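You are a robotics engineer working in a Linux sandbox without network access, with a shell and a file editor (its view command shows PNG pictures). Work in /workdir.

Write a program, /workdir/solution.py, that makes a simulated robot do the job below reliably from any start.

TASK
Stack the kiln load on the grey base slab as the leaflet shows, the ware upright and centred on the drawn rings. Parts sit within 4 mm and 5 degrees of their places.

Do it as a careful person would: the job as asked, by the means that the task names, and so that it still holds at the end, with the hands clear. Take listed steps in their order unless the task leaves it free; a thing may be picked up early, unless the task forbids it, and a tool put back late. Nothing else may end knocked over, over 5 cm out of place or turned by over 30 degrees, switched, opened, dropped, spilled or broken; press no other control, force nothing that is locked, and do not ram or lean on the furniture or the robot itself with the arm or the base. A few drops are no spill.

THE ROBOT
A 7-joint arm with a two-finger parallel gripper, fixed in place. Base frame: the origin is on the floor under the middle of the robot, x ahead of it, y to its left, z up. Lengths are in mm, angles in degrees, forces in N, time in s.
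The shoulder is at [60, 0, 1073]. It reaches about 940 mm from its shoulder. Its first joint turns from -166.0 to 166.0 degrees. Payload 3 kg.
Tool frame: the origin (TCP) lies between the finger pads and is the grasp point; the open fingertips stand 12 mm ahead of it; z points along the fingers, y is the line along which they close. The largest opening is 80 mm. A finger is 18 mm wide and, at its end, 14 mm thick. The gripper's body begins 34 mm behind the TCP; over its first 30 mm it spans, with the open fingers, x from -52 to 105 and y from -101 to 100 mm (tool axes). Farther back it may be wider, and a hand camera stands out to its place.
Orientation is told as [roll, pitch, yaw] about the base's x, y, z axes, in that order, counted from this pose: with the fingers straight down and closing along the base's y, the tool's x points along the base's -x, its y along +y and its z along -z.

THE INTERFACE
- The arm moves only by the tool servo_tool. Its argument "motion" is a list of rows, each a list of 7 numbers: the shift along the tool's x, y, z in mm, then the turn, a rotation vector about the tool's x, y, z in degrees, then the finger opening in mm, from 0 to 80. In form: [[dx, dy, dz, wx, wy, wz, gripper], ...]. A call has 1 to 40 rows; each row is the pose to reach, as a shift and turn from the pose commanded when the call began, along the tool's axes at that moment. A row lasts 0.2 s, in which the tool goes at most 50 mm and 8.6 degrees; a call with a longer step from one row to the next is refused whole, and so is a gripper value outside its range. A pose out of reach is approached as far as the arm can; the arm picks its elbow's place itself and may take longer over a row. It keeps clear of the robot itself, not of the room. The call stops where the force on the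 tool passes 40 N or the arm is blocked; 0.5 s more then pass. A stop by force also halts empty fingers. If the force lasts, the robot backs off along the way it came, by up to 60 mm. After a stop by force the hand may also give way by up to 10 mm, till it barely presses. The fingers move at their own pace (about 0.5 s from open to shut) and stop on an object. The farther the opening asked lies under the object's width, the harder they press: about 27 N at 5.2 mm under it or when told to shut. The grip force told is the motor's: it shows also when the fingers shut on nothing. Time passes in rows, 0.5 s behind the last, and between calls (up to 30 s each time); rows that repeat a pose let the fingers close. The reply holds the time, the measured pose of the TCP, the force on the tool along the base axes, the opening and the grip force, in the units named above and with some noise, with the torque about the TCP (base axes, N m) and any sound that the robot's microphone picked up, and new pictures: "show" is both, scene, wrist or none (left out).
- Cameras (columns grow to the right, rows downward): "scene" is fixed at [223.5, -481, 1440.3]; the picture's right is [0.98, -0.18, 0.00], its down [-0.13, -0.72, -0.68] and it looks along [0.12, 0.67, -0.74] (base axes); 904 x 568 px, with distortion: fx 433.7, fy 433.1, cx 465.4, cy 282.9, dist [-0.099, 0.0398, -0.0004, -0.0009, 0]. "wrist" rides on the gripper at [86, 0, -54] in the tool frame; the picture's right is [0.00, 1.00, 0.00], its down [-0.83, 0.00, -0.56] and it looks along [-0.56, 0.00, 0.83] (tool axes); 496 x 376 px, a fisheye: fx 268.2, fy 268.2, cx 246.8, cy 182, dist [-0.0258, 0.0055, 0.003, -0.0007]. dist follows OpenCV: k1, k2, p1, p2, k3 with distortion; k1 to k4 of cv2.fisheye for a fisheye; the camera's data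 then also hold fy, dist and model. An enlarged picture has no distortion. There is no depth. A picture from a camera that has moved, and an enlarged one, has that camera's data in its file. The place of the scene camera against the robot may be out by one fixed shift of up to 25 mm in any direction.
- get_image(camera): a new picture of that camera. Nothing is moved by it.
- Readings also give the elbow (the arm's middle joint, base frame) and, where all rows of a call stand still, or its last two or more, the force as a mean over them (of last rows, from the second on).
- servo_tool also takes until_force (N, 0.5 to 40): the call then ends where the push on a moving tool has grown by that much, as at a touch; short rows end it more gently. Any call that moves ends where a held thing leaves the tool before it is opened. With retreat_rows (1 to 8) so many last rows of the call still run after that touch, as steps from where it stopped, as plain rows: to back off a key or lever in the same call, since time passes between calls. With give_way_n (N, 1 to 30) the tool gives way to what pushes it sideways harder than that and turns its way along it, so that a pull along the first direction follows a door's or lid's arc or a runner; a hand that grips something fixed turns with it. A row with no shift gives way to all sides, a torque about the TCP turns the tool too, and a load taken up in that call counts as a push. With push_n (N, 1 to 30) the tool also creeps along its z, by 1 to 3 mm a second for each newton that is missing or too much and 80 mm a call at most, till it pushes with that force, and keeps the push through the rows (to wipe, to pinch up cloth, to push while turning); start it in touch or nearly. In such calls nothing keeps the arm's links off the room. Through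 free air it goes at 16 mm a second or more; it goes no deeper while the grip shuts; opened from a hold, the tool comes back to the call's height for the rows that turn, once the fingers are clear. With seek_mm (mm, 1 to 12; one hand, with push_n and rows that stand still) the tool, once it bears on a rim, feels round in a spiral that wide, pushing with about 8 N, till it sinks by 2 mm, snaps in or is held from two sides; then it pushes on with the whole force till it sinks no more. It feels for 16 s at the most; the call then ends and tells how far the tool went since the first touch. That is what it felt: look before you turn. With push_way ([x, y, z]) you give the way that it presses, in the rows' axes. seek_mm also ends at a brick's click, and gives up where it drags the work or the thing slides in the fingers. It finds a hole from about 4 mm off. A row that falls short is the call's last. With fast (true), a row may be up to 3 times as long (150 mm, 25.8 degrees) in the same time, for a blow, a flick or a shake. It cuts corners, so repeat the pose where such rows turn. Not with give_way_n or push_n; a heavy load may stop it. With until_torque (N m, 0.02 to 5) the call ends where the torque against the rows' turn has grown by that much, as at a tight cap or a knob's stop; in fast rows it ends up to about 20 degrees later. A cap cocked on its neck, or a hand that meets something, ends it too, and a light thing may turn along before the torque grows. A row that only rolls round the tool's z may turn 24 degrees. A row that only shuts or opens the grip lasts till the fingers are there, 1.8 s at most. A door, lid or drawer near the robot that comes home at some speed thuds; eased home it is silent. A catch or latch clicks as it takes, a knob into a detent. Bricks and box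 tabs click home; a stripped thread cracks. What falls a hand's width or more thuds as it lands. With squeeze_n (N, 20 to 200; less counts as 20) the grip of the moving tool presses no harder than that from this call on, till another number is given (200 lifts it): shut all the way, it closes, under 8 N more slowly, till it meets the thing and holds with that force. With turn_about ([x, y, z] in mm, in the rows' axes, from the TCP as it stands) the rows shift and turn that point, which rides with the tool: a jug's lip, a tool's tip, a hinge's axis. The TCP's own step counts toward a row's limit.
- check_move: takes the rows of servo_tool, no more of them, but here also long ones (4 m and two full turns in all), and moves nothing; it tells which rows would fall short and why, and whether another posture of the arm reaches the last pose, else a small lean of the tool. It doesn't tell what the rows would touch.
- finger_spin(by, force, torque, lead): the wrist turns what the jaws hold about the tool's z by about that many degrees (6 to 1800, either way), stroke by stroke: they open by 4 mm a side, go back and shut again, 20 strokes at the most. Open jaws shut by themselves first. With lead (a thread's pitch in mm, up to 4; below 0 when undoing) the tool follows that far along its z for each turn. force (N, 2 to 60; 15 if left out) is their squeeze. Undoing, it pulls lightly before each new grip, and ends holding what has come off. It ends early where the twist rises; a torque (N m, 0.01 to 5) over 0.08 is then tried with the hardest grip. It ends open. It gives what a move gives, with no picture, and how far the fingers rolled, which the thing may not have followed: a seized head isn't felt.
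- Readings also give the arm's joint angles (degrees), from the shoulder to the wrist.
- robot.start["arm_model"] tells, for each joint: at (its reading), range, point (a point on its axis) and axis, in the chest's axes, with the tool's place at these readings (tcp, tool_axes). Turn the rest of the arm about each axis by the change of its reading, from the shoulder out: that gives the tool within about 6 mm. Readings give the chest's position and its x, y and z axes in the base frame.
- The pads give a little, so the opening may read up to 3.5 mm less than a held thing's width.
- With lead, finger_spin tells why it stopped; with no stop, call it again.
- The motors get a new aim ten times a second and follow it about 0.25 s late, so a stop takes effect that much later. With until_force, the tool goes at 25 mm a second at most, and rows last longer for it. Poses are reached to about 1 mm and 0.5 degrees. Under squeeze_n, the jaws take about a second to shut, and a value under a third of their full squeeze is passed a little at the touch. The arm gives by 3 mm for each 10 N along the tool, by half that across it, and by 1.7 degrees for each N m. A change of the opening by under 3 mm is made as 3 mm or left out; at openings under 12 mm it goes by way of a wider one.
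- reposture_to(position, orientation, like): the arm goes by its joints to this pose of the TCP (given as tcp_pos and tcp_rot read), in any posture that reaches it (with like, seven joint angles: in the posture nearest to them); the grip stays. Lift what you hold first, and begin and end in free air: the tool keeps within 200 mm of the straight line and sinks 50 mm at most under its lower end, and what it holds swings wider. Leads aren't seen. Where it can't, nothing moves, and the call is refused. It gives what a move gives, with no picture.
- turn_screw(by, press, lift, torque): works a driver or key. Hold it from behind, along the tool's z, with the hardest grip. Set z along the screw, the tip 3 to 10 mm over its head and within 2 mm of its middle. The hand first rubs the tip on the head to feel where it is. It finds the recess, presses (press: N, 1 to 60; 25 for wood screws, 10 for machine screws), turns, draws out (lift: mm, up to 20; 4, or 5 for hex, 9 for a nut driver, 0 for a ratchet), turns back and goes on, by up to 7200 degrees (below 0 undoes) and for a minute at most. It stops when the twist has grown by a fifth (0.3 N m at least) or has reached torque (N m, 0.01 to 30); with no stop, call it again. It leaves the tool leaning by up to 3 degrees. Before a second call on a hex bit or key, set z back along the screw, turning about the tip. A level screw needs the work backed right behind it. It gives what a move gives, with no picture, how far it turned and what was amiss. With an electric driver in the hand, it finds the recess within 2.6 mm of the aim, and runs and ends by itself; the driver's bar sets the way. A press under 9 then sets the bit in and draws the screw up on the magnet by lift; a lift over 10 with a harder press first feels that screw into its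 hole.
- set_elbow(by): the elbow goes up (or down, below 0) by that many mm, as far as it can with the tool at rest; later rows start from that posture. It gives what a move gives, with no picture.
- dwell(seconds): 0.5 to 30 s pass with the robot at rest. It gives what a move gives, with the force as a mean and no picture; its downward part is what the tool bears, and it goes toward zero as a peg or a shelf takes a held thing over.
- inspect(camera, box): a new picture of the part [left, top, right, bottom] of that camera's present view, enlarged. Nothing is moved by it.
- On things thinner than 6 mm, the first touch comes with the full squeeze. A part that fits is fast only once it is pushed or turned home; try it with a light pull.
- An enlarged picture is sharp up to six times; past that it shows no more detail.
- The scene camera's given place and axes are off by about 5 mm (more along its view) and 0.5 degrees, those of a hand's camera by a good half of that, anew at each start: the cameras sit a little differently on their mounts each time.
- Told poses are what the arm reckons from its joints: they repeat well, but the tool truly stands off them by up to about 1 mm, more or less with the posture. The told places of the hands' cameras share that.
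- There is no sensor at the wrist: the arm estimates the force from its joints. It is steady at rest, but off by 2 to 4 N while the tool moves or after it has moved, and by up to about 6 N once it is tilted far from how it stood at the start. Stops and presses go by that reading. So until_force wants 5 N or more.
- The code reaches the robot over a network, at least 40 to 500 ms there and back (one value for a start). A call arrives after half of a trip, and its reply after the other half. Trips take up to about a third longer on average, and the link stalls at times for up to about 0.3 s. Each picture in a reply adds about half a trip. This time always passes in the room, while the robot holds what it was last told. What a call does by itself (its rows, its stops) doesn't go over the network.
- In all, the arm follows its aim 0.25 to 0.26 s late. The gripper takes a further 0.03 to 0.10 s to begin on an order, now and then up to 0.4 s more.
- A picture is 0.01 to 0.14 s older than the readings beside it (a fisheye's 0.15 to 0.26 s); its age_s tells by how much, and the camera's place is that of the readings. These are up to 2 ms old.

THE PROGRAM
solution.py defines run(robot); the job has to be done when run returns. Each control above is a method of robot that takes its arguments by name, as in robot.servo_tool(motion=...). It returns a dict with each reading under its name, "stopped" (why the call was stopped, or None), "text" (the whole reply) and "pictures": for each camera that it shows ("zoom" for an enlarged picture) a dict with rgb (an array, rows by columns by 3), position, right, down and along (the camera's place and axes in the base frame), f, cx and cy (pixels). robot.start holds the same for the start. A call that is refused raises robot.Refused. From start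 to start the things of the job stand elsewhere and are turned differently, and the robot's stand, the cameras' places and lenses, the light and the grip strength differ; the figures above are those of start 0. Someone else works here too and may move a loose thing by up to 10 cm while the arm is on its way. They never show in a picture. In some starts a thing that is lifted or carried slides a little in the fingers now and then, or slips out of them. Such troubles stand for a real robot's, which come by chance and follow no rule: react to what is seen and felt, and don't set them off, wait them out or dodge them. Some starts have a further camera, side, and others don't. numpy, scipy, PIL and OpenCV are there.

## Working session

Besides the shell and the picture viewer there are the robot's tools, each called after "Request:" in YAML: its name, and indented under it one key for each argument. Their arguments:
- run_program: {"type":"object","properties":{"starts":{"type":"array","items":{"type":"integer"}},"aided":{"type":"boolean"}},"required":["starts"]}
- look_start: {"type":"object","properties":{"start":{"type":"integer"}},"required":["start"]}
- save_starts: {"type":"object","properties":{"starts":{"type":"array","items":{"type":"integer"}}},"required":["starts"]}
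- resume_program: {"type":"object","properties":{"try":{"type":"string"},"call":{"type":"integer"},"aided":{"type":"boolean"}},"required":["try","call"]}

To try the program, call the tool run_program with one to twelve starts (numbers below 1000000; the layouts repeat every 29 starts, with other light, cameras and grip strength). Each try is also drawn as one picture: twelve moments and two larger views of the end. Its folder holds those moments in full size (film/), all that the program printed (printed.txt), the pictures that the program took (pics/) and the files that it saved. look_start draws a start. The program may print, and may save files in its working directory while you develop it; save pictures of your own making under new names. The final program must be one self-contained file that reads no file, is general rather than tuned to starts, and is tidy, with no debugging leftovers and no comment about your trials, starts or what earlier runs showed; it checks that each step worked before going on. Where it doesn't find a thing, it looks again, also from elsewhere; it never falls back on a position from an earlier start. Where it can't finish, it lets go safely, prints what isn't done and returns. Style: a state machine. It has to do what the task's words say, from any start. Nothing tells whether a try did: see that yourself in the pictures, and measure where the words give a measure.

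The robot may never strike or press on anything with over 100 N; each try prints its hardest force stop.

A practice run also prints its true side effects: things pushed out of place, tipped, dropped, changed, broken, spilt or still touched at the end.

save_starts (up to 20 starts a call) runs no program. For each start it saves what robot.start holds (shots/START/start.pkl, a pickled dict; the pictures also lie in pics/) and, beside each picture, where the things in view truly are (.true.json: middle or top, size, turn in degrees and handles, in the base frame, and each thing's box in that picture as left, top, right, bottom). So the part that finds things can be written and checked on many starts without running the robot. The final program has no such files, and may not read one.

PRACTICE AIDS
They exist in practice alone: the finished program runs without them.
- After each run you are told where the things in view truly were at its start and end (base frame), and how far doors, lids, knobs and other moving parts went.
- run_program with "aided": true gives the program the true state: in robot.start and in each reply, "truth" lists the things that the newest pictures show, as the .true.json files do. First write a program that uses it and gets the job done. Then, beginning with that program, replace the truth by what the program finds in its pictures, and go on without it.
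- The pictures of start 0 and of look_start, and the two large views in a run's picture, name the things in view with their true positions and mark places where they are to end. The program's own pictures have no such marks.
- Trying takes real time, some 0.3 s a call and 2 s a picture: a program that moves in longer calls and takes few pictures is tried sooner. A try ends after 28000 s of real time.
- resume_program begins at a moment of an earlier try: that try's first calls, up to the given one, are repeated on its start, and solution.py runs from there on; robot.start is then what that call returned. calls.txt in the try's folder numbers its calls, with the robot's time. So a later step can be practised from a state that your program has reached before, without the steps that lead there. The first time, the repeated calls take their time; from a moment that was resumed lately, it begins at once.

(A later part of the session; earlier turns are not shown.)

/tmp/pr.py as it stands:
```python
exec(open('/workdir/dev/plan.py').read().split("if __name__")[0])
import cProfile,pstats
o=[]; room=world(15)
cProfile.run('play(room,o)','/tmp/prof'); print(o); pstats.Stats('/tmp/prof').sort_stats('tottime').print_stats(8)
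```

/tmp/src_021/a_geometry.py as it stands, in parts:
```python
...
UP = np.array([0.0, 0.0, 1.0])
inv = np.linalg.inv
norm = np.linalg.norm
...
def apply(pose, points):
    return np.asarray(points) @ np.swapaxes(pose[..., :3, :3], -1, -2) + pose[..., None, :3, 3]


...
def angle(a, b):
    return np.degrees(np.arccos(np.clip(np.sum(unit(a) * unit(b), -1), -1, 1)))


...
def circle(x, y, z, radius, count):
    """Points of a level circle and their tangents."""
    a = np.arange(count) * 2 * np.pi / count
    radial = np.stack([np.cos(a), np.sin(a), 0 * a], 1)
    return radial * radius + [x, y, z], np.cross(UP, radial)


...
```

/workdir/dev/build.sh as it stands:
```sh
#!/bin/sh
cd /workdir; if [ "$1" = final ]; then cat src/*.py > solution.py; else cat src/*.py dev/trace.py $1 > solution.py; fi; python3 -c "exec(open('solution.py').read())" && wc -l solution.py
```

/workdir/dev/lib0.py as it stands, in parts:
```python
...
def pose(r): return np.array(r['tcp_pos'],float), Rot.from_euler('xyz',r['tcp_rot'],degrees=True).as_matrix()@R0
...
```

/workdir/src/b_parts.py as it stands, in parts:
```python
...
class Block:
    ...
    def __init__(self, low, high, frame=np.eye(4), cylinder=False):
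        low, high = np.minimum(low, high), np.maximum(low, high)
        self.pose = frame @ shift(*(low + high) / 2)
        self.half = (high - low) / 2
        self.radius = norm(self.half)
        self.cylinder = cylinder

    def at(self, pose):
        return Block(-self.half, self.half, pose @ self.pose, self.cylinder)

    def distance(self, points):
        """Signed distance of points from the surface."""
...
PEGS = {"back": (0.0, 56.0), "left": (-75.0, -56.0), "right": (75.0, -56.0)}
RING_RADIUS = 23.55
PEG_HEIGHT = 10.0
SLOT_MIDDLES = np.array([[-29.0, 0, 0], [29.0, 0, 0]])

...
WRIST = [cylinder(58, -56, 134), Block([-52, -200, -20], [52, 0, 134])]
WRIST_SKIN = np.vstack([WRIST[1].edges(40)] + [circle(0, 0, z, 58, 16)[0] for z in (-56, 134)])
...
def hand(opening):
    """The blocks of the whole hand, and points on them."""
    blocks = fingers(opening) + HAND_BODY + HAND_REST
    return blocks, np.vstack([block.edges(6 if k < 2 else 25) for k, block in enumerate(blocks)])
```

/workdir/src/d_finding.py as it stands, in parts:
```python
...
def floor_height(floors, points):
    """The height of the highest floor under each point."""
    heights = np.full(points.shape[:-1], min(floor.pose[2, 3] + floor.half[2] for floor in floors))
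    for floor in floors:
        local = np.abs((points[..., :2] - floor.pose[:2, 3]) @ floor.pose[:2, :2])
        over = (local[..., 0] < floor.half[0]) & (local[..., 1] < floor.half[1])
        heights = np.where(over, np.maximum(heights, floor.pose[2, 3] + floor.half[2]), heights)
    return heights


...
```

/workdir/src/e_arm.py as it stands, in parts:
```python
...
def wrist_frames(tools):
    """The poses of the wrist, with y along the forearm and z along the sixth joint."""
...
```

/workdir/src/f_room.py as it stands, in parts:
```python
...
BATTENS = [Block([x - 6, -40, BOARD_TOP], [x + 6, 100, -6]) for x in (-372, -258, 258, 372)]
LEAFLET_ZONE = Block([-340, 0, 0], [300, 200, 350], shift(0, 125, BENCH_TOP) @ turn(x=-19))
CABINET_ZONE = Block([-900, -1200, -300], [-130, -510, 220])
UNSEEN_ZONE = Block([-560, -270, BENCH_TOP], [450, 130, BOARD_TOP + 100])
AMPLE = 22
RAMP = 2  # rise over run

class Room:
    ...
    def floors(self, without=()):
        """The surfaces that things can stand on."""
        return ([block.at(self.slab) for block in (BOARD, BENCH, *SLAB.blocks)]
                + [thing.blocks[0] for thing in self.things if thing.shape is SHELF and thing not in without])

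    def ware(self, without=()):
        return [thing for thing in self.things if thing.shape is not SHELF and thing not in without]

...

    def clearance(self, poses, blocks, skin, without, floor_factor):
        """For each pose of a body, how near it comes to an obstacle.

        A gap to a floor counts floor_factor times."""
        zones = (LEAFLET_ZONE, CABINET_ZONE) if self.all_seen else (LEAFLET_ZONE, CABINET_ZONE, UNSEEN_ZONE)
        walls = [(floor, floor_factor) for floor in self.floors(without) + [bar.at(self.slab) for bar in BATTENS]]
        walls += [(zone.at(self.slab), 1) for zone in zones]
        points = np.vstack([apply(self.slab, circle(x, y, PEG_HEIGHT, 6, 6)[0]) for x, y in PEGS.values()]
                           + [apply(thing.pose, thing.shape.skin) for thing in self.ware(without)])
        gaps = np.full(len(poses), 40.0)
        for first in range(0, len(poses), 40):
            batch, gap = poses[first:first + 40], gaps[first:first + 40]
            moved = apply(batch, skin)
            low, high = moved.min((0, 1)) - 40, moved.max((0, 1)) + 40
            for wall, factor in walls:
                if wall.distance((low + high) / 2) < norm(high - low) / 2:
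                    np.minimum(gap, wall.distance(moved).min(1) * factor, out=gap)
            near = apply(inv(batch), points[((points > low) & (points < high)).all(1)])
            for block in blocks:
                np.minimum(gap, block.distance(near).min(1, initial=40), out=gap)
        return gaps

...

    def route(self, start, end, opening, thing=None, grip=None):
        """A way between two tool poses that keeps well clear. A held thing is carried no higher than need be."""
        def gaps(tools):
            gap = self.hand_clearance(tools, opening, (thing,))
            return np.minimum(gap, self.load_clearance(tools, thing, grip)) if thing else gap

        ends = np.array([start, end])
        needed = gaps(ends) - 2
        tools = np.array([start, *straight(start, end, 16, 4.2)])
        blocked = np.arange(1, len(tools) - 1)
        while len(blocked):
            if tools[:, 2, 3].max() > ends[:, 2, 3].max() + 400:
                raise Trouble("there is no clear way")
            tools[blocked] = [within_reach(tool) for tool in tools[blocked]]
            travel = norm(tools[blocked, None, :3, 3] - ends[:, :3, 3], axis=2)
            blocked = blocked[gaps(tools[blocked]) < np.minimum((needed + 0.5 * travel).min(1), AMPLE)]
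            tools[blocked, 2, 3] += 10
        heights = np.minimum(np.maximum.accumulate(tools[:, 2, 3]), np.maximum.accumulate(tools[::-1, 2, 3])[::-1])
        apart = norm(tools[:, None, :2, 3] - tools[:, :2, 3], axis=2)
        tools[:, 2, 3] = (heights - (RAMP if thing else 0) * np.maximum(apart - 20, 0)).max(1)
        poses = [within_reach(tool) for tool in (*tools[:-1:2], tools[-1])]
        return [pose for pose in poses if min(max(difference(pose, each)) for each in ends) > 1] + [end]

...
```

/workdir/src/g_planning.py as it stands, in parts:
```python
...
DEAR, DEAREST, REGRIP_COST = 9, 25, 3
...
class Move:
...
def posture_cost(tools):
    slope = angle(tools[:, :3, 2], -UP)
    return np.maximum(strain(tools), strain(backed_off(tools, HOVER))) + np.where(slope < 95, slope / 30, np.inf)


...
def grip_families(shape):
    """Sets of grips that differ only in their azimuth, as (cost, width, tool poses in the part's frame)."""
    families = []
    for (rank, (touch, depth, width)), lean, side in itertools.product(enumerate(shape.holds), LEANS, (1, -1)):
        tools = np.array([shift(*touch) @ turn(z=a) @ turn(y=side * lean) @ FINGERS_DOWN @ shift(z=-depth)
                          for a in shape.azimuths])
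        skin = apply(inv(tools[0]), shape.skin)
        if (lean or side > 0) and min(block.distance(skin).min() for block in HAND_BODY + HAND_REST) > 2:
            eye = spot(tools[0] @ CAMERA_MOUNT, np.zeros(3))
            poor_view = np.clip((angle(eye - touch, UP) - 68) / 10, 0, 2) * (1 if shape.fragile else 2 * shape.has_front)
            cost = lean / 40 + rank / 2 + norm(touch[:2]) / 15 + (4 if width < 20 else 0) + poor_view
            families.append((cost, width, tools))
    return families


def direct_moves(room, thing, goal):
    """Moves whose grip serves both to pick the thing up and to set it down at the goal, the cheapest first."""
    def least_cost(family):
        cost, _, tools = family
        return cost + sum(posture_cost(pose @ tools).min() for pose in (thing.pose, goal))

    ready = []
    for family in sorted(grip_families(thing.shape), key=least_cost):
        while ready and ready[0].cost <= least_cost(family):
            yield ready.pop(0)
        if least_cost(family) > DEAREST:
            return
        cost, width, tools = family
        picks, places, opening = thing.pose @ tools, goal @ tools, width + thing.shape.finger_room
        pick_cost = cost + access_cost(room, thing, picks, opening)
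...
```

```bash
cd /workdir; cat > dev/sub.py <<'EOF'
def sub(p,*pairs):
    s=open(p).read()
    for a,b in pairs:
        assert s.count(a)==1,(p,a,s.count(a))
        s=s.replace(a,b)
    open(p,'w').write(s)
EOF
python3 - <<'EOF'
exec(open('dev/sub.py').read())
sub('src/b_parts.py',('''        self.radius = norm(self.half)
''','''        self.radius = norm(self.half)
        self.top = self.pose[2, 3] + np.abs(self.pose[2, :3]) @ self.half
'''))
sub('src/d_finding.py',('min(floor.pose[2, 3] + floor.half[2] for floor in floors)','min(floor.top for floor in floors)'),('np.maximum(heights, floor.pose[2, 3] + floor.half[2])','np.maximum(heights, floor.top)'))
s=open('src/f_room.py').read()
a=s.index('    def clearance('); b=s.index('    def route(')
s=s[:a]+'''    def clearance(self, bodies, without, floor_factor=1):
        """How near bodies, given as (poses, blocks, skin), come to an obstacle at each of their poses.

        A gap to a floor counts floor_factor times."""
        zones = (LEAFLET_ZONE, CABINET_ZONE) if self.all_seen else (LEAFLET_ZONE, CABINET_ZONE, UNSEEN_ZONE)
        walls = [(floor, floor_factor) for floor in self.floors(without) + [bar.at(self.slab) for bar in BATTENS]]
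        walls += [(zone.at(self.slab), 1) for zone in zones]
        points = np.vstack([apply(self.slab, PEG_TOPS)]
                           + [apply(thing.pose, thing.shape.skin) for thing in self.ware(without)])
        gaps = np.full(len(bodies[0][0]), FAR)
        for (poses, blocks, skin), first in itertools.product(bodies, range(0, len(gaps), 40)):
            batch, gap = poses[first:first + 40], gaps[first:first + 40]
            moved = apply(batch, skin)
            lowest, low, high = moved[..., 2].min(0), moved.min((0, 1)) - FAR, moved.max((0, 1)) + FAR
            for wall, factor in walls:
                close = lowest < wall.top + FAR / factor
                if close.any() and wall.distance((low + high) / 2) < norm(high - low) / 2:
                    np.minimum(gap, wall.distance(moved[:, close]).min(1) * factor, out=gap)
            near = apply(inv(batch), points[((points > low) & (points < high)).all(1)])
            for block in blocks if near.size else ():
                np.minimum(gap, block.distance(near).min(1), out=gap)
        return gaps

    def hand_clearance(self, tools, opening, without=(), floor_factor=1):
        bodies = (tools, *hand(round(opening))), (wrist_frames(tools), WRIST, WRIST_SKIN)
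        return self.clearance(bodies, without, floor_factor)

    def load_clearance(self, tools, thing, grip):
        return self.clearance([(tools @ grip, thing.shape.blocks, thing.shape.skin)], (thing,))

'''+s[b:]
s=s.replace("AMPLE = 22\n","PEG_TOPS = np.vstack([circle(x, y, 10, 6, 6)[0] for x, y in PEGS.values()])\nAMPLE, FAR = 22.0, 30.0\n")
open('src/f_room.py','w').write(s)
sub('src/b_parts.py',("PEG_HEIGHT = 10.0\n",""))
sub('src/g_planning.py',('''    def least_cost(family):
        cost, _, tools = family
        return cost + sum(posture_cost(pose @ tools).min() for pose in (thing.pose, goal))

    ready = []
    for family in sorted(grip_families(thing.shape), key=least_cost):
        while ready and ready[0].cost <= least_cost(family):
            yield ready.pop(0)
        if least_cost(family) > DEAREST:
            return
        cost, width, tools = family
''','''    costs, widths, families = grip_families(thing.shape)
    least = costs + sum(posture_cost(pose @ families).min(1) for pose in (thing.pose, goal))
    ready = []
    for k in np.argsort(least)[:(least < DEAREST).sum()]:
        while ready and ready[0].cost <= least[k]:
            yield ready.pop(0)
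        cost, width, tools = costs[k], widths[k], families[k]
'''),('''    """Sets of grips that differ only in their azimuth, as (cost, width, tool poses in the part's frame)."""''','''    """Sets of grips that differ only in their azimuth: their costs, widths, and tool poses in the part's frame."""'''),
('''    return families
''','''    return [np.array(column) for column in zip(*families)]
'''),('slope = angle(tools[:, :3, 2], -UP)','slope = angle(tools[..., :3, 2], -UP)'))
EOF
OMP_NUM_THREADS=1 python3 /tmp/pr.py | tail -20 | cut -c1-150; (OMP_NUM_THREADS=1 timeout 470 python3 dev/plan.py 6 0  > /tmp/p1.txt &  OMP_NUM_THREADS=1 timeout 470 python3 dev/plan.py 16 22 > /tmp/p2.txt; wait); cat /tmp/p1.txt /tmp/p2.txt
```

```text
['* cone pack [180.   4. -22.] t0 -> [-140. -145.  -22.] z[-0. -0.  1.] c4.2 w42 lean8 slope8/8 10s']
Wed Dec 30 11:08:59 2026    /tmp/prof

         5300371 function calls (5300067 primitive calls) in 28.079 seconds

   Ordered by: internal time
   List reduced from 280 to 8 due to restriction <8>

   ncalls  tottime  percall  cumtime  percall filename:lineno(function)
    56375   10.304    0.000   11.583    0.000 /workdir/src/b_parts.py:20(distance)
   228635    2.564    0.000    2.564    0.000 {method 'reduce' of 'numpy.ufunc' objects}
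    40994    1.756    0.000    1.945    0.000 /workdir/src/a_geometry.py:40(apply)
     2238    1.580    0.001   19.030    0.009 /workdir/src/f_room.py:37(clearance)
   225500    1.263    0.000    1.263    0.000 /workdir/src/b_parts.py:23(<genexpr>)
    45636    0.785    0.000    0.998    0.000 /workdir/src/a_geometry.py:29(turn)


6 207s * cone pack [138. -14. -22.] t0 -> [  60. -165.  -22.] z[0. 0. 1.] c5.7 w42 lean0 slope0/0 8s
    * short prop [-434. -163.  -22.] t90 -> [ -25. -145.  -10.] z[-1.  0.  0.] c26.3 w25 lean100 slope13/14 71s
      short prop [ -25. -145.  -10.] t90 -> [ 75. -56.   0.] z[ 0. -0.  1.] c14.3 w12 lean45 slope45/45 95s
      shelf [-315.   30.    5.] t0 -> [ 0.  0. 61.] z[-0. -0.  1.] c11.6 w54 lean30 slope30/30 7s
    * saucer [-194.   66.  -22.] t0 -> [-180. -165.  -22.] z[-0.  0.  1.] c10.0 w48 lean15 slope15/15 2s
0 78s * short prop [-428.  -80.  -22.] t90 -> [-355.  -80.  -10.] z[-0.7 -0.7  0. ] c15.2 w25 lean90 slope8/0 69s
      short prop [-355.  -80.  -10.] t90 -> [ 75. -56.   0.] z[0. 0. 1.] c8.5 w25 lean45 slope45/45 1s
16 224s * cone pack [200. -91. -22.] t0 -> [ -80. -165.  -22.] z[-0.  0.  1.] c4.6 w42 lean0 slope0/0 3s
    * short prop [-427. -121.  -22.] t90 -> [-280.  -90.  -10.] z[ 0. -1.  0.] c18.2 w25 lean100 slope13/10 96s
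      short prop [-280.  -90.  -10.] t90 -> [ 75. -56.   0.] z[-0.  0.  1.] c9.7 w25 lean60 slope30/60 112s
22 71s * short prop [-202. -228.  -22.] t90 -> [ 380. -125.  -22.] z[-0.  0.  1.] c12.5 w25 lean90 slope1/90 64s
```

```bash
cd /workdir; dev/build.sh; rm -rf /tmp/src_022; cp -r src /tmp/src_022
```

```text
1839 solution.py
```

Request:
run_program:
  starts: [6,22,58,74,65,75,86,73,61,69]

```text
start 6: the program ran to its end; ended at 1341 s after 555 calls; force stops 0; side effects: none; picture: runs/022_start6/film.png
truly, at the start (base frame, mm): short kiln prop middle [559.0, 699.0, 742.0], turned -3.0 degrees; short kiln prop middle [588.0, 270.0, 777.0], turned -163.0 degrees; short kiln prop middle [601.0, 351.0, 777.0], turned 106.0 degrees; slotted kiln shelf middle [750.0, 545.0, 763.0], turned -90.0 degrees; tall kiln prop middle [565.0, -136.0, 789.0], turned -136.0 degrees; tall kiln prop middle [646.0, 86.0, 789.0], turned -78.0 degrees; tall kiln prop middle [611.0, -47.0, 789.0], turned -50.0 degrees; slotted kiln shelf middle [750.0, -85.0, 763.0], turned -90.0 degrees; unfired pinch pot middle [628.0, 518.0, 759.0], turned -164.0 degrees; unfired pinch pot middle [545.0, 515.0, 760.0], turned 29.0 degrees; unfired pinch pot middle [541.0, 444.0, 759.0], turned 174.0 degrees; drip saucer middle [786.0, 424.0, 748.0], turned -84.0 degrees; unfired beaker middle [548.0, 85.0, 771.0], turned 175.0 degrees; drip saucer middle [505.0, 254.0, 747.0], turned 50.0 degrees; unfired beaker middle [821.0, 80.0, 771.0], turned 25.0 degrees; cone pack middle [706.0, 92.0, 767.0], turned 14.0 degrees
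truly, at the end (base frame, mm): short kiln prop middle [664.0, 156.0, 799.0], turned 75.0 degrees; short kiln prop middle [664.0, 305.0, 799.0], turned 95.0 degrees; slotted kiln shelf middle [719.0, 230.0, 819.0], turned -90.0 degrees; tall kiln prop middle [665.0, 155.0, 872.0], turned -106.0 degrees; tall kiln prop middle [776.0, 230.0, 872.0], turned -69.0 degrees; tall kiln prop middle [664.0, 305.0, 872.0], turned -20.0 degrees; slotted kiln shelf middle [720.0, 230.0, 905.0], turned -90.0 degrees; unfired pinch pot middle [762.0, 168.0, 782.0], turned -1.0 degrees; unfired pinch pot middle [672.0, 229.0, 781.0], turned 155.0 degrees; drip saucer middle [762.0, 293.0, 831.0], turned -64.0 degrees; unfired beaker middle [762.0, 293.0, 859.0], turned -175.0 degrees; drip saucer middle [761.0, 168.0, 831.0], turned -15.0 degrees; unfired beaker middle [761.0, 167.0, 859.0], turned 65.0 degrees; cone pack middle [673.0, 229.0, 850.0], turned -90.0 degrees; unfired salt dish middle [673.0, 230.0, 923.0], turned -29.0 degrees; base slab middle [720.0, 230.0, 757.0], turned -90.0 degrees
grip: the short prop is not in the fingers
grip: the short prop is not in the fingers
grip: the short prop is not in the fingers
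grip: the short prop is not in the fingers
approach: a short prop is not where it was
The kiln load is stacked.

start 22: the program ran to its end; ended at 631 s after 406 calls; force stops 0; side effects: none; picture: runs/022_start22/film.png
truly, at the start (base frame, mm): short kiln prop middle [119.0, 750.0, 777.0], turned 22.0 degrees; short kiln prop middle [91.0, 706.0, 777.0], turned -148.0 degrees; short kiln prop middle [89.0, 557.0, 742.0], turned -42.0 degrees; slotted kiln shelf middle [216.0, 845.0, 763.0], turned -45.0 degrees; tall kiln prop middle [493.0, 469.0, 789.0], turned 142.0 degrees; tall kiln prop middle [446.0, 295.0, 789.0], turned -143.0 degrees; tall kiln prop middle [562.0, 554.0, 789.0], turned -98.0 degrees; slotted kiln shelf middle [661.0, 400.0, 763.0], turned -45.0 degrees; unfired pinch pot middle [274.0, 700.0, 759.0], turned 63.0 degrees; unfired pinch pot middle [169.0, 636.0, 760.0], turned -164.0 degrees; unfired pinch pot middle [354.0, 764.0, 759.0], turned -45.0 degrees; drip saucer middle [301.0, 540.0, 748.0], turned -63.0 degrees; unfired beaker middle [396.0, 366.0, 771.0], turned -86.0 degrees; drip saucer middle [362.0, 455.0, 748.0], turned 71.0 degrees; unfired beaker middle [487.0, 388.0, 771.0], turned -157.0 degrees; cone pack middle [492.0, 207.0, 761.0], turned 55.0 degrees
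truly, at the end (base frame, mm): slotted kiln shelf middle [418.0, 601.0, 905.0], turned -45.0 degrees; tall kiln prop middle [458.0, 641.0, 872.0], turned 157.0 degrees; tall kiln prop middle [432.0, 508.0, 872.0], turned -128.0 degrees; tall kiln prop middle [325.0, 615.0, 872.0], turned -82.0 degrees; slotted kiln shelf middle [418.0, 602.0, 819.0], turned -45.0 degrees; drip saucer middle [403.0, 675.0, 831.0], turned -98.0 degrees; unfired beaker middle [401.0, 675.0, 859.0], turned -71.0 degrees; drip saucer middle [491.0, 588.0, 831.0], turned 87.0 degrees; unfired beaker middle [491.0, 588.0, 859.0], turned -142.0 degrees; cone pack middle [383.0, 569.0, 850.0], turned -44.0 degrees; unfired salt dish middle [385.0, 569.0, 923.0], turned -137.0 degrees; base slab middle [417.0, 601.0, 757.0], turned -45.0 degrees; kiln stack board middle [385.0, 569.0, 744.0], turned -45.0 degrees
grip: a pot is not where it was
grip: the arm stopped short (stopped in row 4: the held thing left the tool; the commanded pose is now the measured one)
The kiln load is stacked.

start 58: the program ran to its end; ended at 675 s after 417 calls; force stops 0; side effects: none; picture: runs/022_start58/film.png
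truly, at the start (base frame, mm): short kiln prop middle [393.0, 486.0, 777.0], turned 43.0 degrees; short kiln prop middle [491.0, 643.0, 742.0], turned -179.0 degrees; short kiln prop middle [391.0, 301.0, 777.0], turned 88.0 degrees; slotted kiln shelf middle [600.0, 495.0, 763.0], turned -90.0 degrees; tall kiln prop middle [405.0, -8.0, 789.0], turned -77.0 degrees; tall kiln prop middle [419.0, -68.0, 789.0], turned -154.0 degrees; tall kiln prop middle [409.0, -183.0, 789.0], turned -30.0 degrees; slotted kiln shelf middle [600.0, -135.0, 763.0], turned -90.0 degrees; unfired pinch pot middle [528.0, 334.0, 759.0], turned 106.0 degrees; unfired pinch pot middle [411.0, 374.0, 760.0], turned 132.0 degrees; unfired pinch pot middle [461.0, 487.0, 759.0], turned -169.0 degrees; drip saucer middle [448.0, 211.0, 748.0], turned -177.0 degrees; unfired beaker middle [374.0, 153.0, 771.0], turned 78.0 degrees; drip saucer middle [419.0, 78.0, 748.0], turned -113.0 degrees; unfired beaker middle [660.0, 37.0, 771.0], turned 8.0 degrees; cone pack middle [495.0, 0.0, 767.0], turned 104.0 degrees
truly, at the end (base frame, mm): short kiln prop middle [514.0, 105.0, 799.0], turned -95.0 degrees; short kiln prop middle [515.0, 256.0, 799.0], turned 78.0 degrees; slotted kiln shelf middle [570.0, 181.0, 819.0], turned -90.0 degrees; tall kiln prop middle [626.0, 180.0, 872.0], turned -58.0 degrees; tall kiln prop middle [515.0, 257.0, 872.0], turned -115.0 degrees; tall kiln prop middle [514.0, 106.0, 872.0], turned 10.0 degrees; slotted kiln shelf middle [571.0, 181.0, 905.0], turned -90.0 degrees; unfired pinch pot middle [612.0, 244.0, 781.0], turned 106.0 degrees; unfired pinch pot middle [523.0, 180.0, 781.0], turned 161.0 degrees; drip saucer middle [612.0, 118.0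, 831.0], turned -137.0 degrees; unfired beaker middle [613.0, 243.0, 859.0], turned 78.0 degrees; drip saucer middle [612.0, 244.0, 831.0], turned -143.0 degrees; unfired beaker middle [610.0, 119.0, 859.0], turned 48.0 degrees; cone pack middle [523.0, 181.0, 850.0], turned -90.0 degrees; unfired salt dish middle [522.0, 180.0, 923.0], turned -36.0 degrees; base slab middle [570.0, 180.0, 757.0], turned -90.0 degrees
grip: the arm stopped short (stopped in row 4: the held thing left the tool; the commanded pose is now the measured one)
The kiln load is stacked.

start 74: the program ran to its end; ended at 241 s after 91 calls; force stops 0; side effects: none; picture: runs/022_start74/film.png
truly, at the start (base frame, mm): short kiln prop middle [118.0, 609.0, 777.0], turned -96.0 degrees; short kiln prop middle [-102.0, 806.0, 742.0], turned -131.0 degrees; short kiln prop middle [-30.0, 631.0, 777.0], turned 143.0 degrees; slotted kiln shelf middle [110.0, 810.0, 763.0], turned -45.0 degrees; tall kiln prop middle [478.0, 143.0, 789.0], turned -74.0 degrees; tall kiln prop middle [439.0, 282.0, 789.0], turned 159.0 degrees; tall kiln prop middle [423.0, 177.0, 789.0], turned 13.0 degrees; slotted kiln shelf middle [555.0, 364.0, 763.0], turned -45.0 degrees; unfired pinch pot middle [183.0, 640.0, 759.0], turned -29.0 degrees; unfired pinch pot middle [35.0, 571.0, 760.0], turned -90.0 degrees; unfired pinch pot middle [273.0, 740.0, 759.0], turned 155.0 degrees; drip saucer middle [167.0, 399.0, 745.0], turned 121.0 degrees; unfired beaker middle [308.0, 298.0, 771.0], turned 13.0 degrees; drip saucer middle [276.0, 394.0, 748.0], turned -108.0 degrees; unfired beaker middle [455.0, 462.0, 771.0], turned 142.0 degrees; cone pack middle [388.0, 360.0, 767.0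], turned 108.0 degrees
truly, at the end (base frame, mm): short kiln prop middle [219.0, 579.0, 799.0], turned -111.0 degrees; short kiln prop middle [-62.0, 860.0, 743.0], turned -133.0 degrees; short kiln prop middle [351.0, 606.0, 799.0], turned 108.0 degrees; slotted kiln shelf middle [110.0, 810.0, 763.0], turned -45.0 degrees; tall kiln prop middle [478.0, 143.0, 789.0], turned -74.0 degrees; tall kiln prop middle [439.0, 282.0, 789.0], turned 159.0 degrees; tall kiln prop middle [423.0, 177.0, 789.0], turned 13.0 degrees; slotted kiln shelf middle [555.0, 364.0, 763.0], turned -45.0 degrees; unfired pinch pot middle [183.0, 640.0, 759.0], turned -29.0 degrees; unfired pinch pot middle [35.0, 571.0, 760.0], turned -90.0 degrees; unfired pinch pot middle [273.0, 740.0, 759.0], turned 155.0 degrees; drip saucer middle [167.0, 399.0, 745.0], turned 121.0 degrees; unfired beaker middle [308.0, 298.0, 771.0], turned 13.0 degrees; drip saucer middle [276.0, 394.0, 748.0], turned -108.0 degrees; unfired beaker middle [455.0, 462.0, 771.0], turned 142.0 degrees; cone pack middle [364.0, 364.0, 767.0], turned 46.0 degrees
grip: a short prop is not where it was
There is no way to bring the right short prop to its place.
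Not done: right short prop, blue pot, green pot, yellow pot, lower shelf, back tall prop, left tall prop, right tall prop, left saucer, right saucer, front cone pack, green beaker, blue beaker, upper shelf, yellow bowl

start 65: the program ran to its end; ended at 1081 s after 594 calls; force stops 2, the hardest at 61 N; side effects: none; picture: runs/022_start65/film.png
truly, at the start (base frame, mm): short kiln prop middle [83.0, 639.0, 777.0], turned 11.0 degrees; short kiln prop middle [84.0, 732.0, 777.0], turned 131.0 degrees; short kiln prop middle [-36.0, 702.0, 777.0], turned 92.0 degrees; slotted kiln shelf middle [145.0, 845.0, 763.0], turned -45.0 degrees; tall kiln prop middle [286.0, 380.0, 789.0], turned -95.0 degrees; tall kiln prop middle [461.0, 225.0, 789.0], turned 118.0 degrees; tall kiln prop middle [557.0, 233.0, 789.0], turned 23.0 degrees; slotted kiln shelf middle [590.0, 400.0, 763.0], turned -45.0 degrees; unfired pinch pot middle [216.0, 690.0, 759.0], turned 38.0 degrees; unfired pinch pot middle [30.0, 776.0, 760.0], turned 83.0 degrees; unfired pinch pot middle [313.0, 775.0, 759.0], turned -65.0 degrees; drip saucer middle [181.0, 474.0, 748.0], turned 27.0 degrees; unfired beaker middle [349.0, 415.0, 771.0], turned -124.0 degrees; drip saucer middle [525.0, 542.0, 748.0], turned -78.0 degrees; unfired beaker middle [436.0, 497.0, 771.0], turned -43.0 degrees; cone pack middle [348.0, 313.0, 767.0], turned 59.0 degrees
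truly, at the end (base frame, mm): slotted kiln shelf middle [345.0, 599.0, 905.0], turned -45.0 degrees; tall kiln prop middle [385.0, 638.0, 872.0], turned -149.0 degrees; tall kiln prop middle [253.0, 612.0, 872.0], turned 165.0 degrees; tall kiln prop middle [361.0, 507.0, 872.0], turned 59.0 degrees; slotted kiln shelf middle [346.0, 599.0, 819.0], turned -44.0 degrees; unfired pinch pot middle [311.0, 563.0, 781.0], turned -29.0 degrees; drip saucer middle [331.0, 673.0, 831.0], turned 17.0 degrees; unfired beaker middle [331.0, 675.0, 859.0], turned -110.0 degrees; drip saucer middle [420.0, 584.0, 831.0], turned 77.0 degrees; unfired beaker middle [418.0, 584.0, 859.0], turned -27.0 degrees; cone pack middle [313.0, 566.0, 850.0], turned -44.0 degrees; unfired salt dish middle [312.0, 566.0, 923.0], turned 13.0 degrees; base slab middle [345.0, 597.0, 757.0], turned -44.0 degrees; kiln stack board middle [312.0, 563.0, 744.0], turned -44.0 degrees
set_down: the shelf stops 20 mm above its seat
set_down: the shelf stops 19 mm above its seat
set_down: the shelf stops 19 mm above its seat
set_down: the shelf stops 19 mm above its seat
set_down: the tall prop stops 6 mm above its seat
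set_down: the tall prop stops 6 mm above its seat
set_down: the tall prop stops 6 mm above its seat
set_down: the tall prop stops 5 mm above its seat
set_down: the tall prop stops 6 mm above its seat
set_down: the tall prop stops 8 mm above its seat
set_down: the tall prop stops 8 mm above its seat
set_down: the tall prop stops 6 mm above its seat
The kiln load is stacked.

start 75: the program ran to its end; ended at 602 s after 352 calls; force stops 0; side effects: none; picture: runs/022_start75/film.png
truly, at the start (base frame, mm): short kiln prop middle [497.0, 673.0, 777.0], turned 91.0 degrees; short kiln prop middle [581.0, 643.0, 777.0], turned 167.0 degrees; short kiln prop middle [553.0, 697.0, 777.0], turned -77.0 degrees; slotted kiln shelf middle [700.0, 595.0, 763.0], turned -90.0 degrees; tall kiln prop middle [464.0, 121.0, 789.0], turned -33.0 degrees; tall kiln prop middle [621.0, 97.0, 789.0], turned -28.0 degrees; tall kiln prop middle [497.0, 15.0, 789.0], turned -14.0 degrees; slotted kiln shelf middle [700.0, -35.0, 763.0], turned -90.0 degrees; unfired pinch pot middle [603.0, 449.0, 759.0], turned -175.0 degrees; unfired pinch pot middle [509.0, 508.0, 760.0], turned -3.0 degrees; unfired pinch pot middle [740.0, 440.0, 759.0], turned -90.0 degrees; drip saucer middle [547.0, 343.0, 748.0], turned -12.0 degrees; unfired beaker middle [491.0, -92.0, 771.0], turned -12.0 degrees; drip saucer middle [473.0, 232.0, 748.0], turned -179.0 degrees; unfired beaker middle [546.0, 159.0, 771.0], turned 22.0 degrees; cone pack middle [558.0, 75.0, 767.0], turned 24.0 degrees
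truly, at the end (base frame, mm): short kiln prop middle [615.0, 355.0, 799.0], turned 146.0 degrees; short kiln prop middle [615.0, 204.0, 799.0], turned -137.0 degrees; slotted kiln shelf middle [669.0, 279.0, 905.0], turned -90.0 degrees; tall kiln prop middle [614.0, 205.0, 872.0], turned -33.0 degrees; tall kiln prop middle [615.0, 355.0, 872.0], turned -8.0 degrees; tall kiln prop middle [726.0, 280.0, 872.0], turned 6.0 degrees; slotted kiln shelf middle [671.0, 280.0, 819.0], turned -90.0 degrees; unfired pinch pot middle [713.0, 217.0, 782.0], turned -33.0 degrees; unfired pinch pot middle [624.0, 280.0, 781.0], turned -80.0 degrees; drip saucer middle [713.0, 218.0, 831.0], turned 8.0 degrees; unfired beaker middle [713.0, 343.0, 859.0], turned 28.0 degrees; drip saucer middle [712.0, 343.0, 831.0], turned 151.0 degrees; unfired beaker middle [712.0, 218.0, 859.0], turned 22.0 degrees; cone pack middle [623.0, 280.0, 850.0], turned -89.0 degrees; unfired salt dish middle [623.0, 279.0, 923.0], turned -93.0 degrees; base slab middle [670.0, 280.0, 757.0], turned -90.0 degrees
The kiln load is stacked.

start 86: the program ran to its end; ended at 535 s after 356 calls; force stops 0; side effects: none; picture: runs/022_start86/film.png
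truly, at the start (base frame, mm): short kiln prop middle [624.0, 512.0, 777.0], turned -62.0 degrees; short kiln prop middle [544.0, 510.0, 777.0], turned 97.0 degrees; short kiln prop middle [518.0, 564.0, 777.0], turned -132.0 degrees; slotted kiln shelf middle [750.0, 545.0, 763.0], turned -90.0 degrees; tall kiln prop middle [589.0, 23.0, 789.0], turned 88.0 degrees; tall kiln prop middle [604.0, -98.0, 789.0], turned 83.0 degrees; tall kiln prop middle [537.0, -20.0, 789.0], turned 61.0 degrees; slotted kiln shelf middle [750.0, -85.0, 763.0], turned -90.0 degrees; unfired pinch pot middle [714.0, 372.0, 759.0], turned -95.0 degrees; unfired pinch pot middle [620.0, 390.0, 760.0], turned -90.0 degrees; unfired pinch pot middle [790.0, 390.0, 759.0], turned -90.0 degrees; drip saucer middle [533.0, 217.0, 748.0], turned 74.0 degrees; unfired beaker middle [705.0, 70.0, 771.0], turned -90.0 degrees; drip saucer middle [519.0, 360.0, 748.0], turned 108.0 degrees; unfired beaker middle [770.0, 78.0, 771.0], turned 22.0 degrees; cone pack middle [520.0, -135.0, 767.0], turned -107.0 degrees
truly, at the end (base frame, mm): short kiln prop middle [664.0, 306.0, 799.0], turned -82.0 degrees; short kiln prop middle [664.0, 156.0, 799.0], turned -172.0 degrees; slotted kiln shelf middle [720.0, 230.0, 905.0], turned -90.0 degrees; tall kiln prop middle [664.0, 156.0, 872.0], turned 99.0 degrees; tall kiln prop middle [664.0, 305.0, 872.0], turned 123.0 degrees; tall kiln prop middle [775.0, 231.0, 872.0], turned 81.0 degrees; slotted kiln shelf middle [721.0, 231.0, 819.0], turned -90.0 degrees; unfired pinch pot middle [674.0, 230.0, 781.0], turned -69.0 degrees; drip saucer middle [762.0, 294.0, 831.0], turned 74.0 degrees; unfired beaker middle [762.0, 295.0, 859.0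], turned -19.0 degrees; drip saucer middle [762.0, 168.0, 831.0], turned 88.0 degrees; unfired beaker middle [762.0, 167.0, 859.0], turned 23.0 degrees; cone pack middle [673.0, 231.0, 850.0], turned -90.0 degrees; unfired salt dish middle [673.0, 230.0, 923.0], turned 105.0 degrees; base slab middle [720.0, 230.0, 757.0], turned -90.0 degrees; kiln stack board middle [675.0, 230.0, 744.0], turned -90.0 degrees
The kiln load is stacked.

start 73: the program ran to its end; ended at 596 s after 390 calls; force stops 0; side effects: none; picture: runs/022_start73/film.png
truly, at the start (base frame, mm): short kiln prop middle [79.0, 718.0, 777.0], turned 127.0 degrees; short kiln prop middle [185.0, 707.0, 777.0], turned 149.0 degrees; short kiln prop middle [49.0, 768.0, 777.0], turned 86.0 degrees; slotted kiln shelf middle [216.0, 845.0, 763.0], turned -45.0 degrees; tall kiln prop middle [536.0, 255.0, 789.0], turned -52.0 degrees; tall kiln prop middle [489.0, 385.0, 789.0], turned 118.0 degrees; tall kiln prop middle [608.0, 214.0, 789.0], turned -8.0 degrees; slotted kiln shelf middle [661.0, 400.0, 763.0], turned -45.0 degrees; unfired pinch pot middle [136.0, 637.0, 759.0], turned -127.0 degrees; unfired pinch pot middle [308.0, 393.0, 752.0], turned -126.0 degrees; unfired pinch pot middle [319.0, 736.0, 759.0], turned -70.0 degrees; drip saucer middle [283.0, 530.0, 748.0], turned -45.0 degrees; unfired beaker middle [418.0, 326.0, 771.0], turned -42.0 degrees; drip saucer middle [401.0, 418.0, 748.0], turned 28.0 degrees; unfired beaker middle [595.0, 564.0, 771.0], turned -46.0 degrees; cone pack middle [547.0, 477.0, 767.0], turned -113.0 degrees
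truly, at the end (base frame, mm): short kiln prop middle [431.0, 509.0, 799.0], turned 92.0 degrees; short kiln prop middle [325.0, 616.0, 799.0], turned 133.0 degrees; slotted kiln shelf middle [416.0, 601.0, 905.0], turned -45.0 degrees; tall kiln prop middle [430.0, 509.0, 872.0], turned -27.0 degrees; tall kiln prop middle [457.0, 641.0, 872.0], turned 133.0 degrees; tall kiln prop middle [324.0, 616.0, 872.0], turned 37.0 degrees; slotted kiln shelf middle [418.0, 602.0, 819.0], turned -45.0 degrees; unfired pinch pot middle [492.0, 587.0, 782.0], turned 81.0 degrees; unfired pinch pot middle [383.0, 569.0, 781.0], turned -95.0 degrees; drip saucer middle [491.0, 587.0, 831.0], turned -40.0 degrees; unfired beaker middle [402.0, 675.0, 859.0], turned -17.0 degrees; drip saucer middle [401.0, 675.0, 831.0], turned 152.0 degrees; unfired beaker middle [491.0, 588.0, 859.0], turned -1.0 degrees; cone pack middle [383.0, 568.0, 850.0], turned -44.0 degrees; unfired salt dish middle [383.0, 569.0, 923.0], turned 147.0 degrees; base slab middle [417.0, 601.0, 757.0], turned -45.0 degrees
carry: the arm stopped short (stopped in row 5: the held thing left the tool; the commanded pose is now the measured one)
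carry: the shelf has slid in the fingers
The kiln load is stacked.

start 61: the program ran to its end; ended at 650 s after 384 calls; force stops 0; side effects: none; picture: runs/022_start61/film.png
truly, at the start (base frame, mm): short kiln prop middle [491.0, 625.0, 777.0], turned 163.0 degrees; short kiln prop middle [461.0, 463.0, 777.0], turned 71.0 degrees; short kiln prop middle [724.0, 468.0, 777.0], turned -9.0 degrees; slotted kiln shelf middle [650.0, 595.0, 763.0], turned -90.0 degrees; tall kiln prop middle [477.0, 43.0, 789.0], turned -31.0 degrees; tall kiln prop middle [444.0, -72.0, 789.0], turned 155.0 degrees; tall kiln prop middle [529.0, -36.0, 789.0], turned 127.0 degrees; slotted kiln shelf middle [650.0, -35.0, 763.0], turned -90.0 degrees; unfired pinch pot middle [420.0, 531.0, 759.0], turned -23.0 degrees; unfired pinch pot middle [445.0, 109.0, 760.0], turned 111.0 degrees; unfired pinch pot middle [656.0, 430.0, 759.0], turned -129.0 degrees; drip saucer middle [438.0, 316.0, 748.0], turned -34.0 degrees; unfired beaker middle [605.0, 120.0, 771.0], turned -90.0 degrees; drip saucer middle [418.0, 218.0, 748.0], turned 57.0 degrees; unfired beaker middle [690.0, 120.0, 771.0], turned -90.0 degrees; cone pack middle [538.0, 98.0, 767.0], turned 76.0 degrees
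truly, at the end (base frame, mm): short kiln prop middle [565.0, 355.0, 799.0], turned 61.0 degrees; short kiln prop middle [565.0, 204.0, 799.0], turned -19.0 degrees; slotted kiln shelf middle [620.0, 280.0, 905.0], turned -90.0 degrees; tall kiln prop middle [565.0, 356.0, 872.0], turned 1.0 degrees; tall kiln prop middle [564.0, 204.0, 872.0], turned -175.0 degrees; tall kiln prop middle [676.0, 280.0, 872.0], turned 157.0 degrees; slotted kiln shelf middle [621.0, 280.0, 819.0], turned -90.0 degrees; unfired pinch pot middle [663.0, 218.0, 782.0], turned 71.0 degrees; unfired pinch pot middle [573.0, 281.0, 781.0], turned -140.0 degrees; drip saucer middle [662.0, 343.0, 831.0], turned -44.0 degrees; unfired beaker middle [662.0, 344.0, 859.0], turned -64.0 degrees; drip saucer middle [663.0, 217.0, 831.0], turned 46.0 degrees; unfired beaker middle [661.0, 217.0, 859.0], turned -110.0 degrees; cone pack middle [574.0, 279.0, 850.0], turned -90.0 degrees; unfired salt dish middle [574.0, 280.0, 923.0], turned -17.0 degrees; base slab middle [620.0, 280.0, 757.0], turned -90.0 degrees
carry: the arm stopped short (stopped in row 7: the held thing left the tool; the commanded pose is now the measured one)
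The kiln load is stacked.

start 69: the program ran to its end; ended at 608 s after 417 calls; force stops 0; side effects: none; picture: runs/022_start69/film.png
truly, at the start (base frame, mm): short kiln prop middle [305.0, 543.0, 777.0], turned -88.0 degrees; short kiln prop middle [126.0, 725.0, 777.0], turned 120.0 degrees; short kiln prop middle [55.0, 832.0, 777.0], turned -78.0 degrees; slotted kiln shelf middle [216.0, 845.0, 763.0], turned -45.0 degrees; tall kiln prop middle [545.0, 535.0, 789.0], turned 71.0 degrees; tall kiln prop middle [478.0, 264.0, 789.0], turned -19.0 degrees; tall kiln prop middle [519.0, 208.0, 789.0], turned 53.0 degrees; slotted kiln shelf middle [661.0, 400.0, 763.0], turned -45.0 degrees; unfired pinch pot middle [293.0, 704.0, 759.0], turned -45.0 degrees; unfired pinch pot middle [246.0, 627.0, 760.0], turned -133.0 degrees; unfired pinch pot middle [88.0, 671.0, 759.0], turned 38.0 degrees; drip saucer middle [19.0, 705.0, 748.0], turned -113.0 degrees; unfired beaker middle [520.0, 477.0, 771.0], turned -45.0 degrees; drip saucer middle [288.0, 448.0, 748.0], turned -69.0 degrees; unfired beaker middle [419.0, 336.0, 771.0], turned -174.0 degrees; cone pack middle [394.0, 404.0, 767.0], turned 46.0 degrees
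truly, at the end (base frame, mm): slotted kiln shelf middle [417.0, 601.0, 905.0], turned -45.0 degrees; tall kiln prop middle [432.0, 509.0, 872.0], turned 78.0 degrees; tall kiln prop middle [456.0, 641.0, 872.0], turned 5.0 degrees; tall kiln prop middle [325.0, 614.0, 872.0], turned 97.0 degrees; slotted kiln shelf middle [418.0, 602.0, 819.0], turned -45.0 degrees; drip saucer middle [401.0, 675.0, 831.0], turned -142.0 degrees; unfired beaker middle [402.0, 676.0, 859.0], turned -20.0 degrees; drip saucer middle [491.0, 587.0, 831.0], turned -75.0 degrees; unfired beaker middle [491.0, 587.0, 859.0], turned -159.0 degrees; cone pack middle [383.0, 568.0, 850.0], turned -47.0 degrees; unfired salt dish middle [384.0, 567.0, 923.0], turned -65.0 degrees; base slab middle [417.0, 601.0, 757.0], turned -45.0 degrees; kiln stack board middle [385.0, 569.0, 744.0], turned -45.0 degrees
approach: a pot is not where it was
grip: the arm stopped short (stopped in row 4: the held thing left the tool; the commanded pose is now the measured one)
grip: the arm stopped short (stopped in row 4: the held thing left the tool; the commanded pose is now the measured one)
carry: the cone pack has slid in the fingers
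The kiln load is stacked.
```

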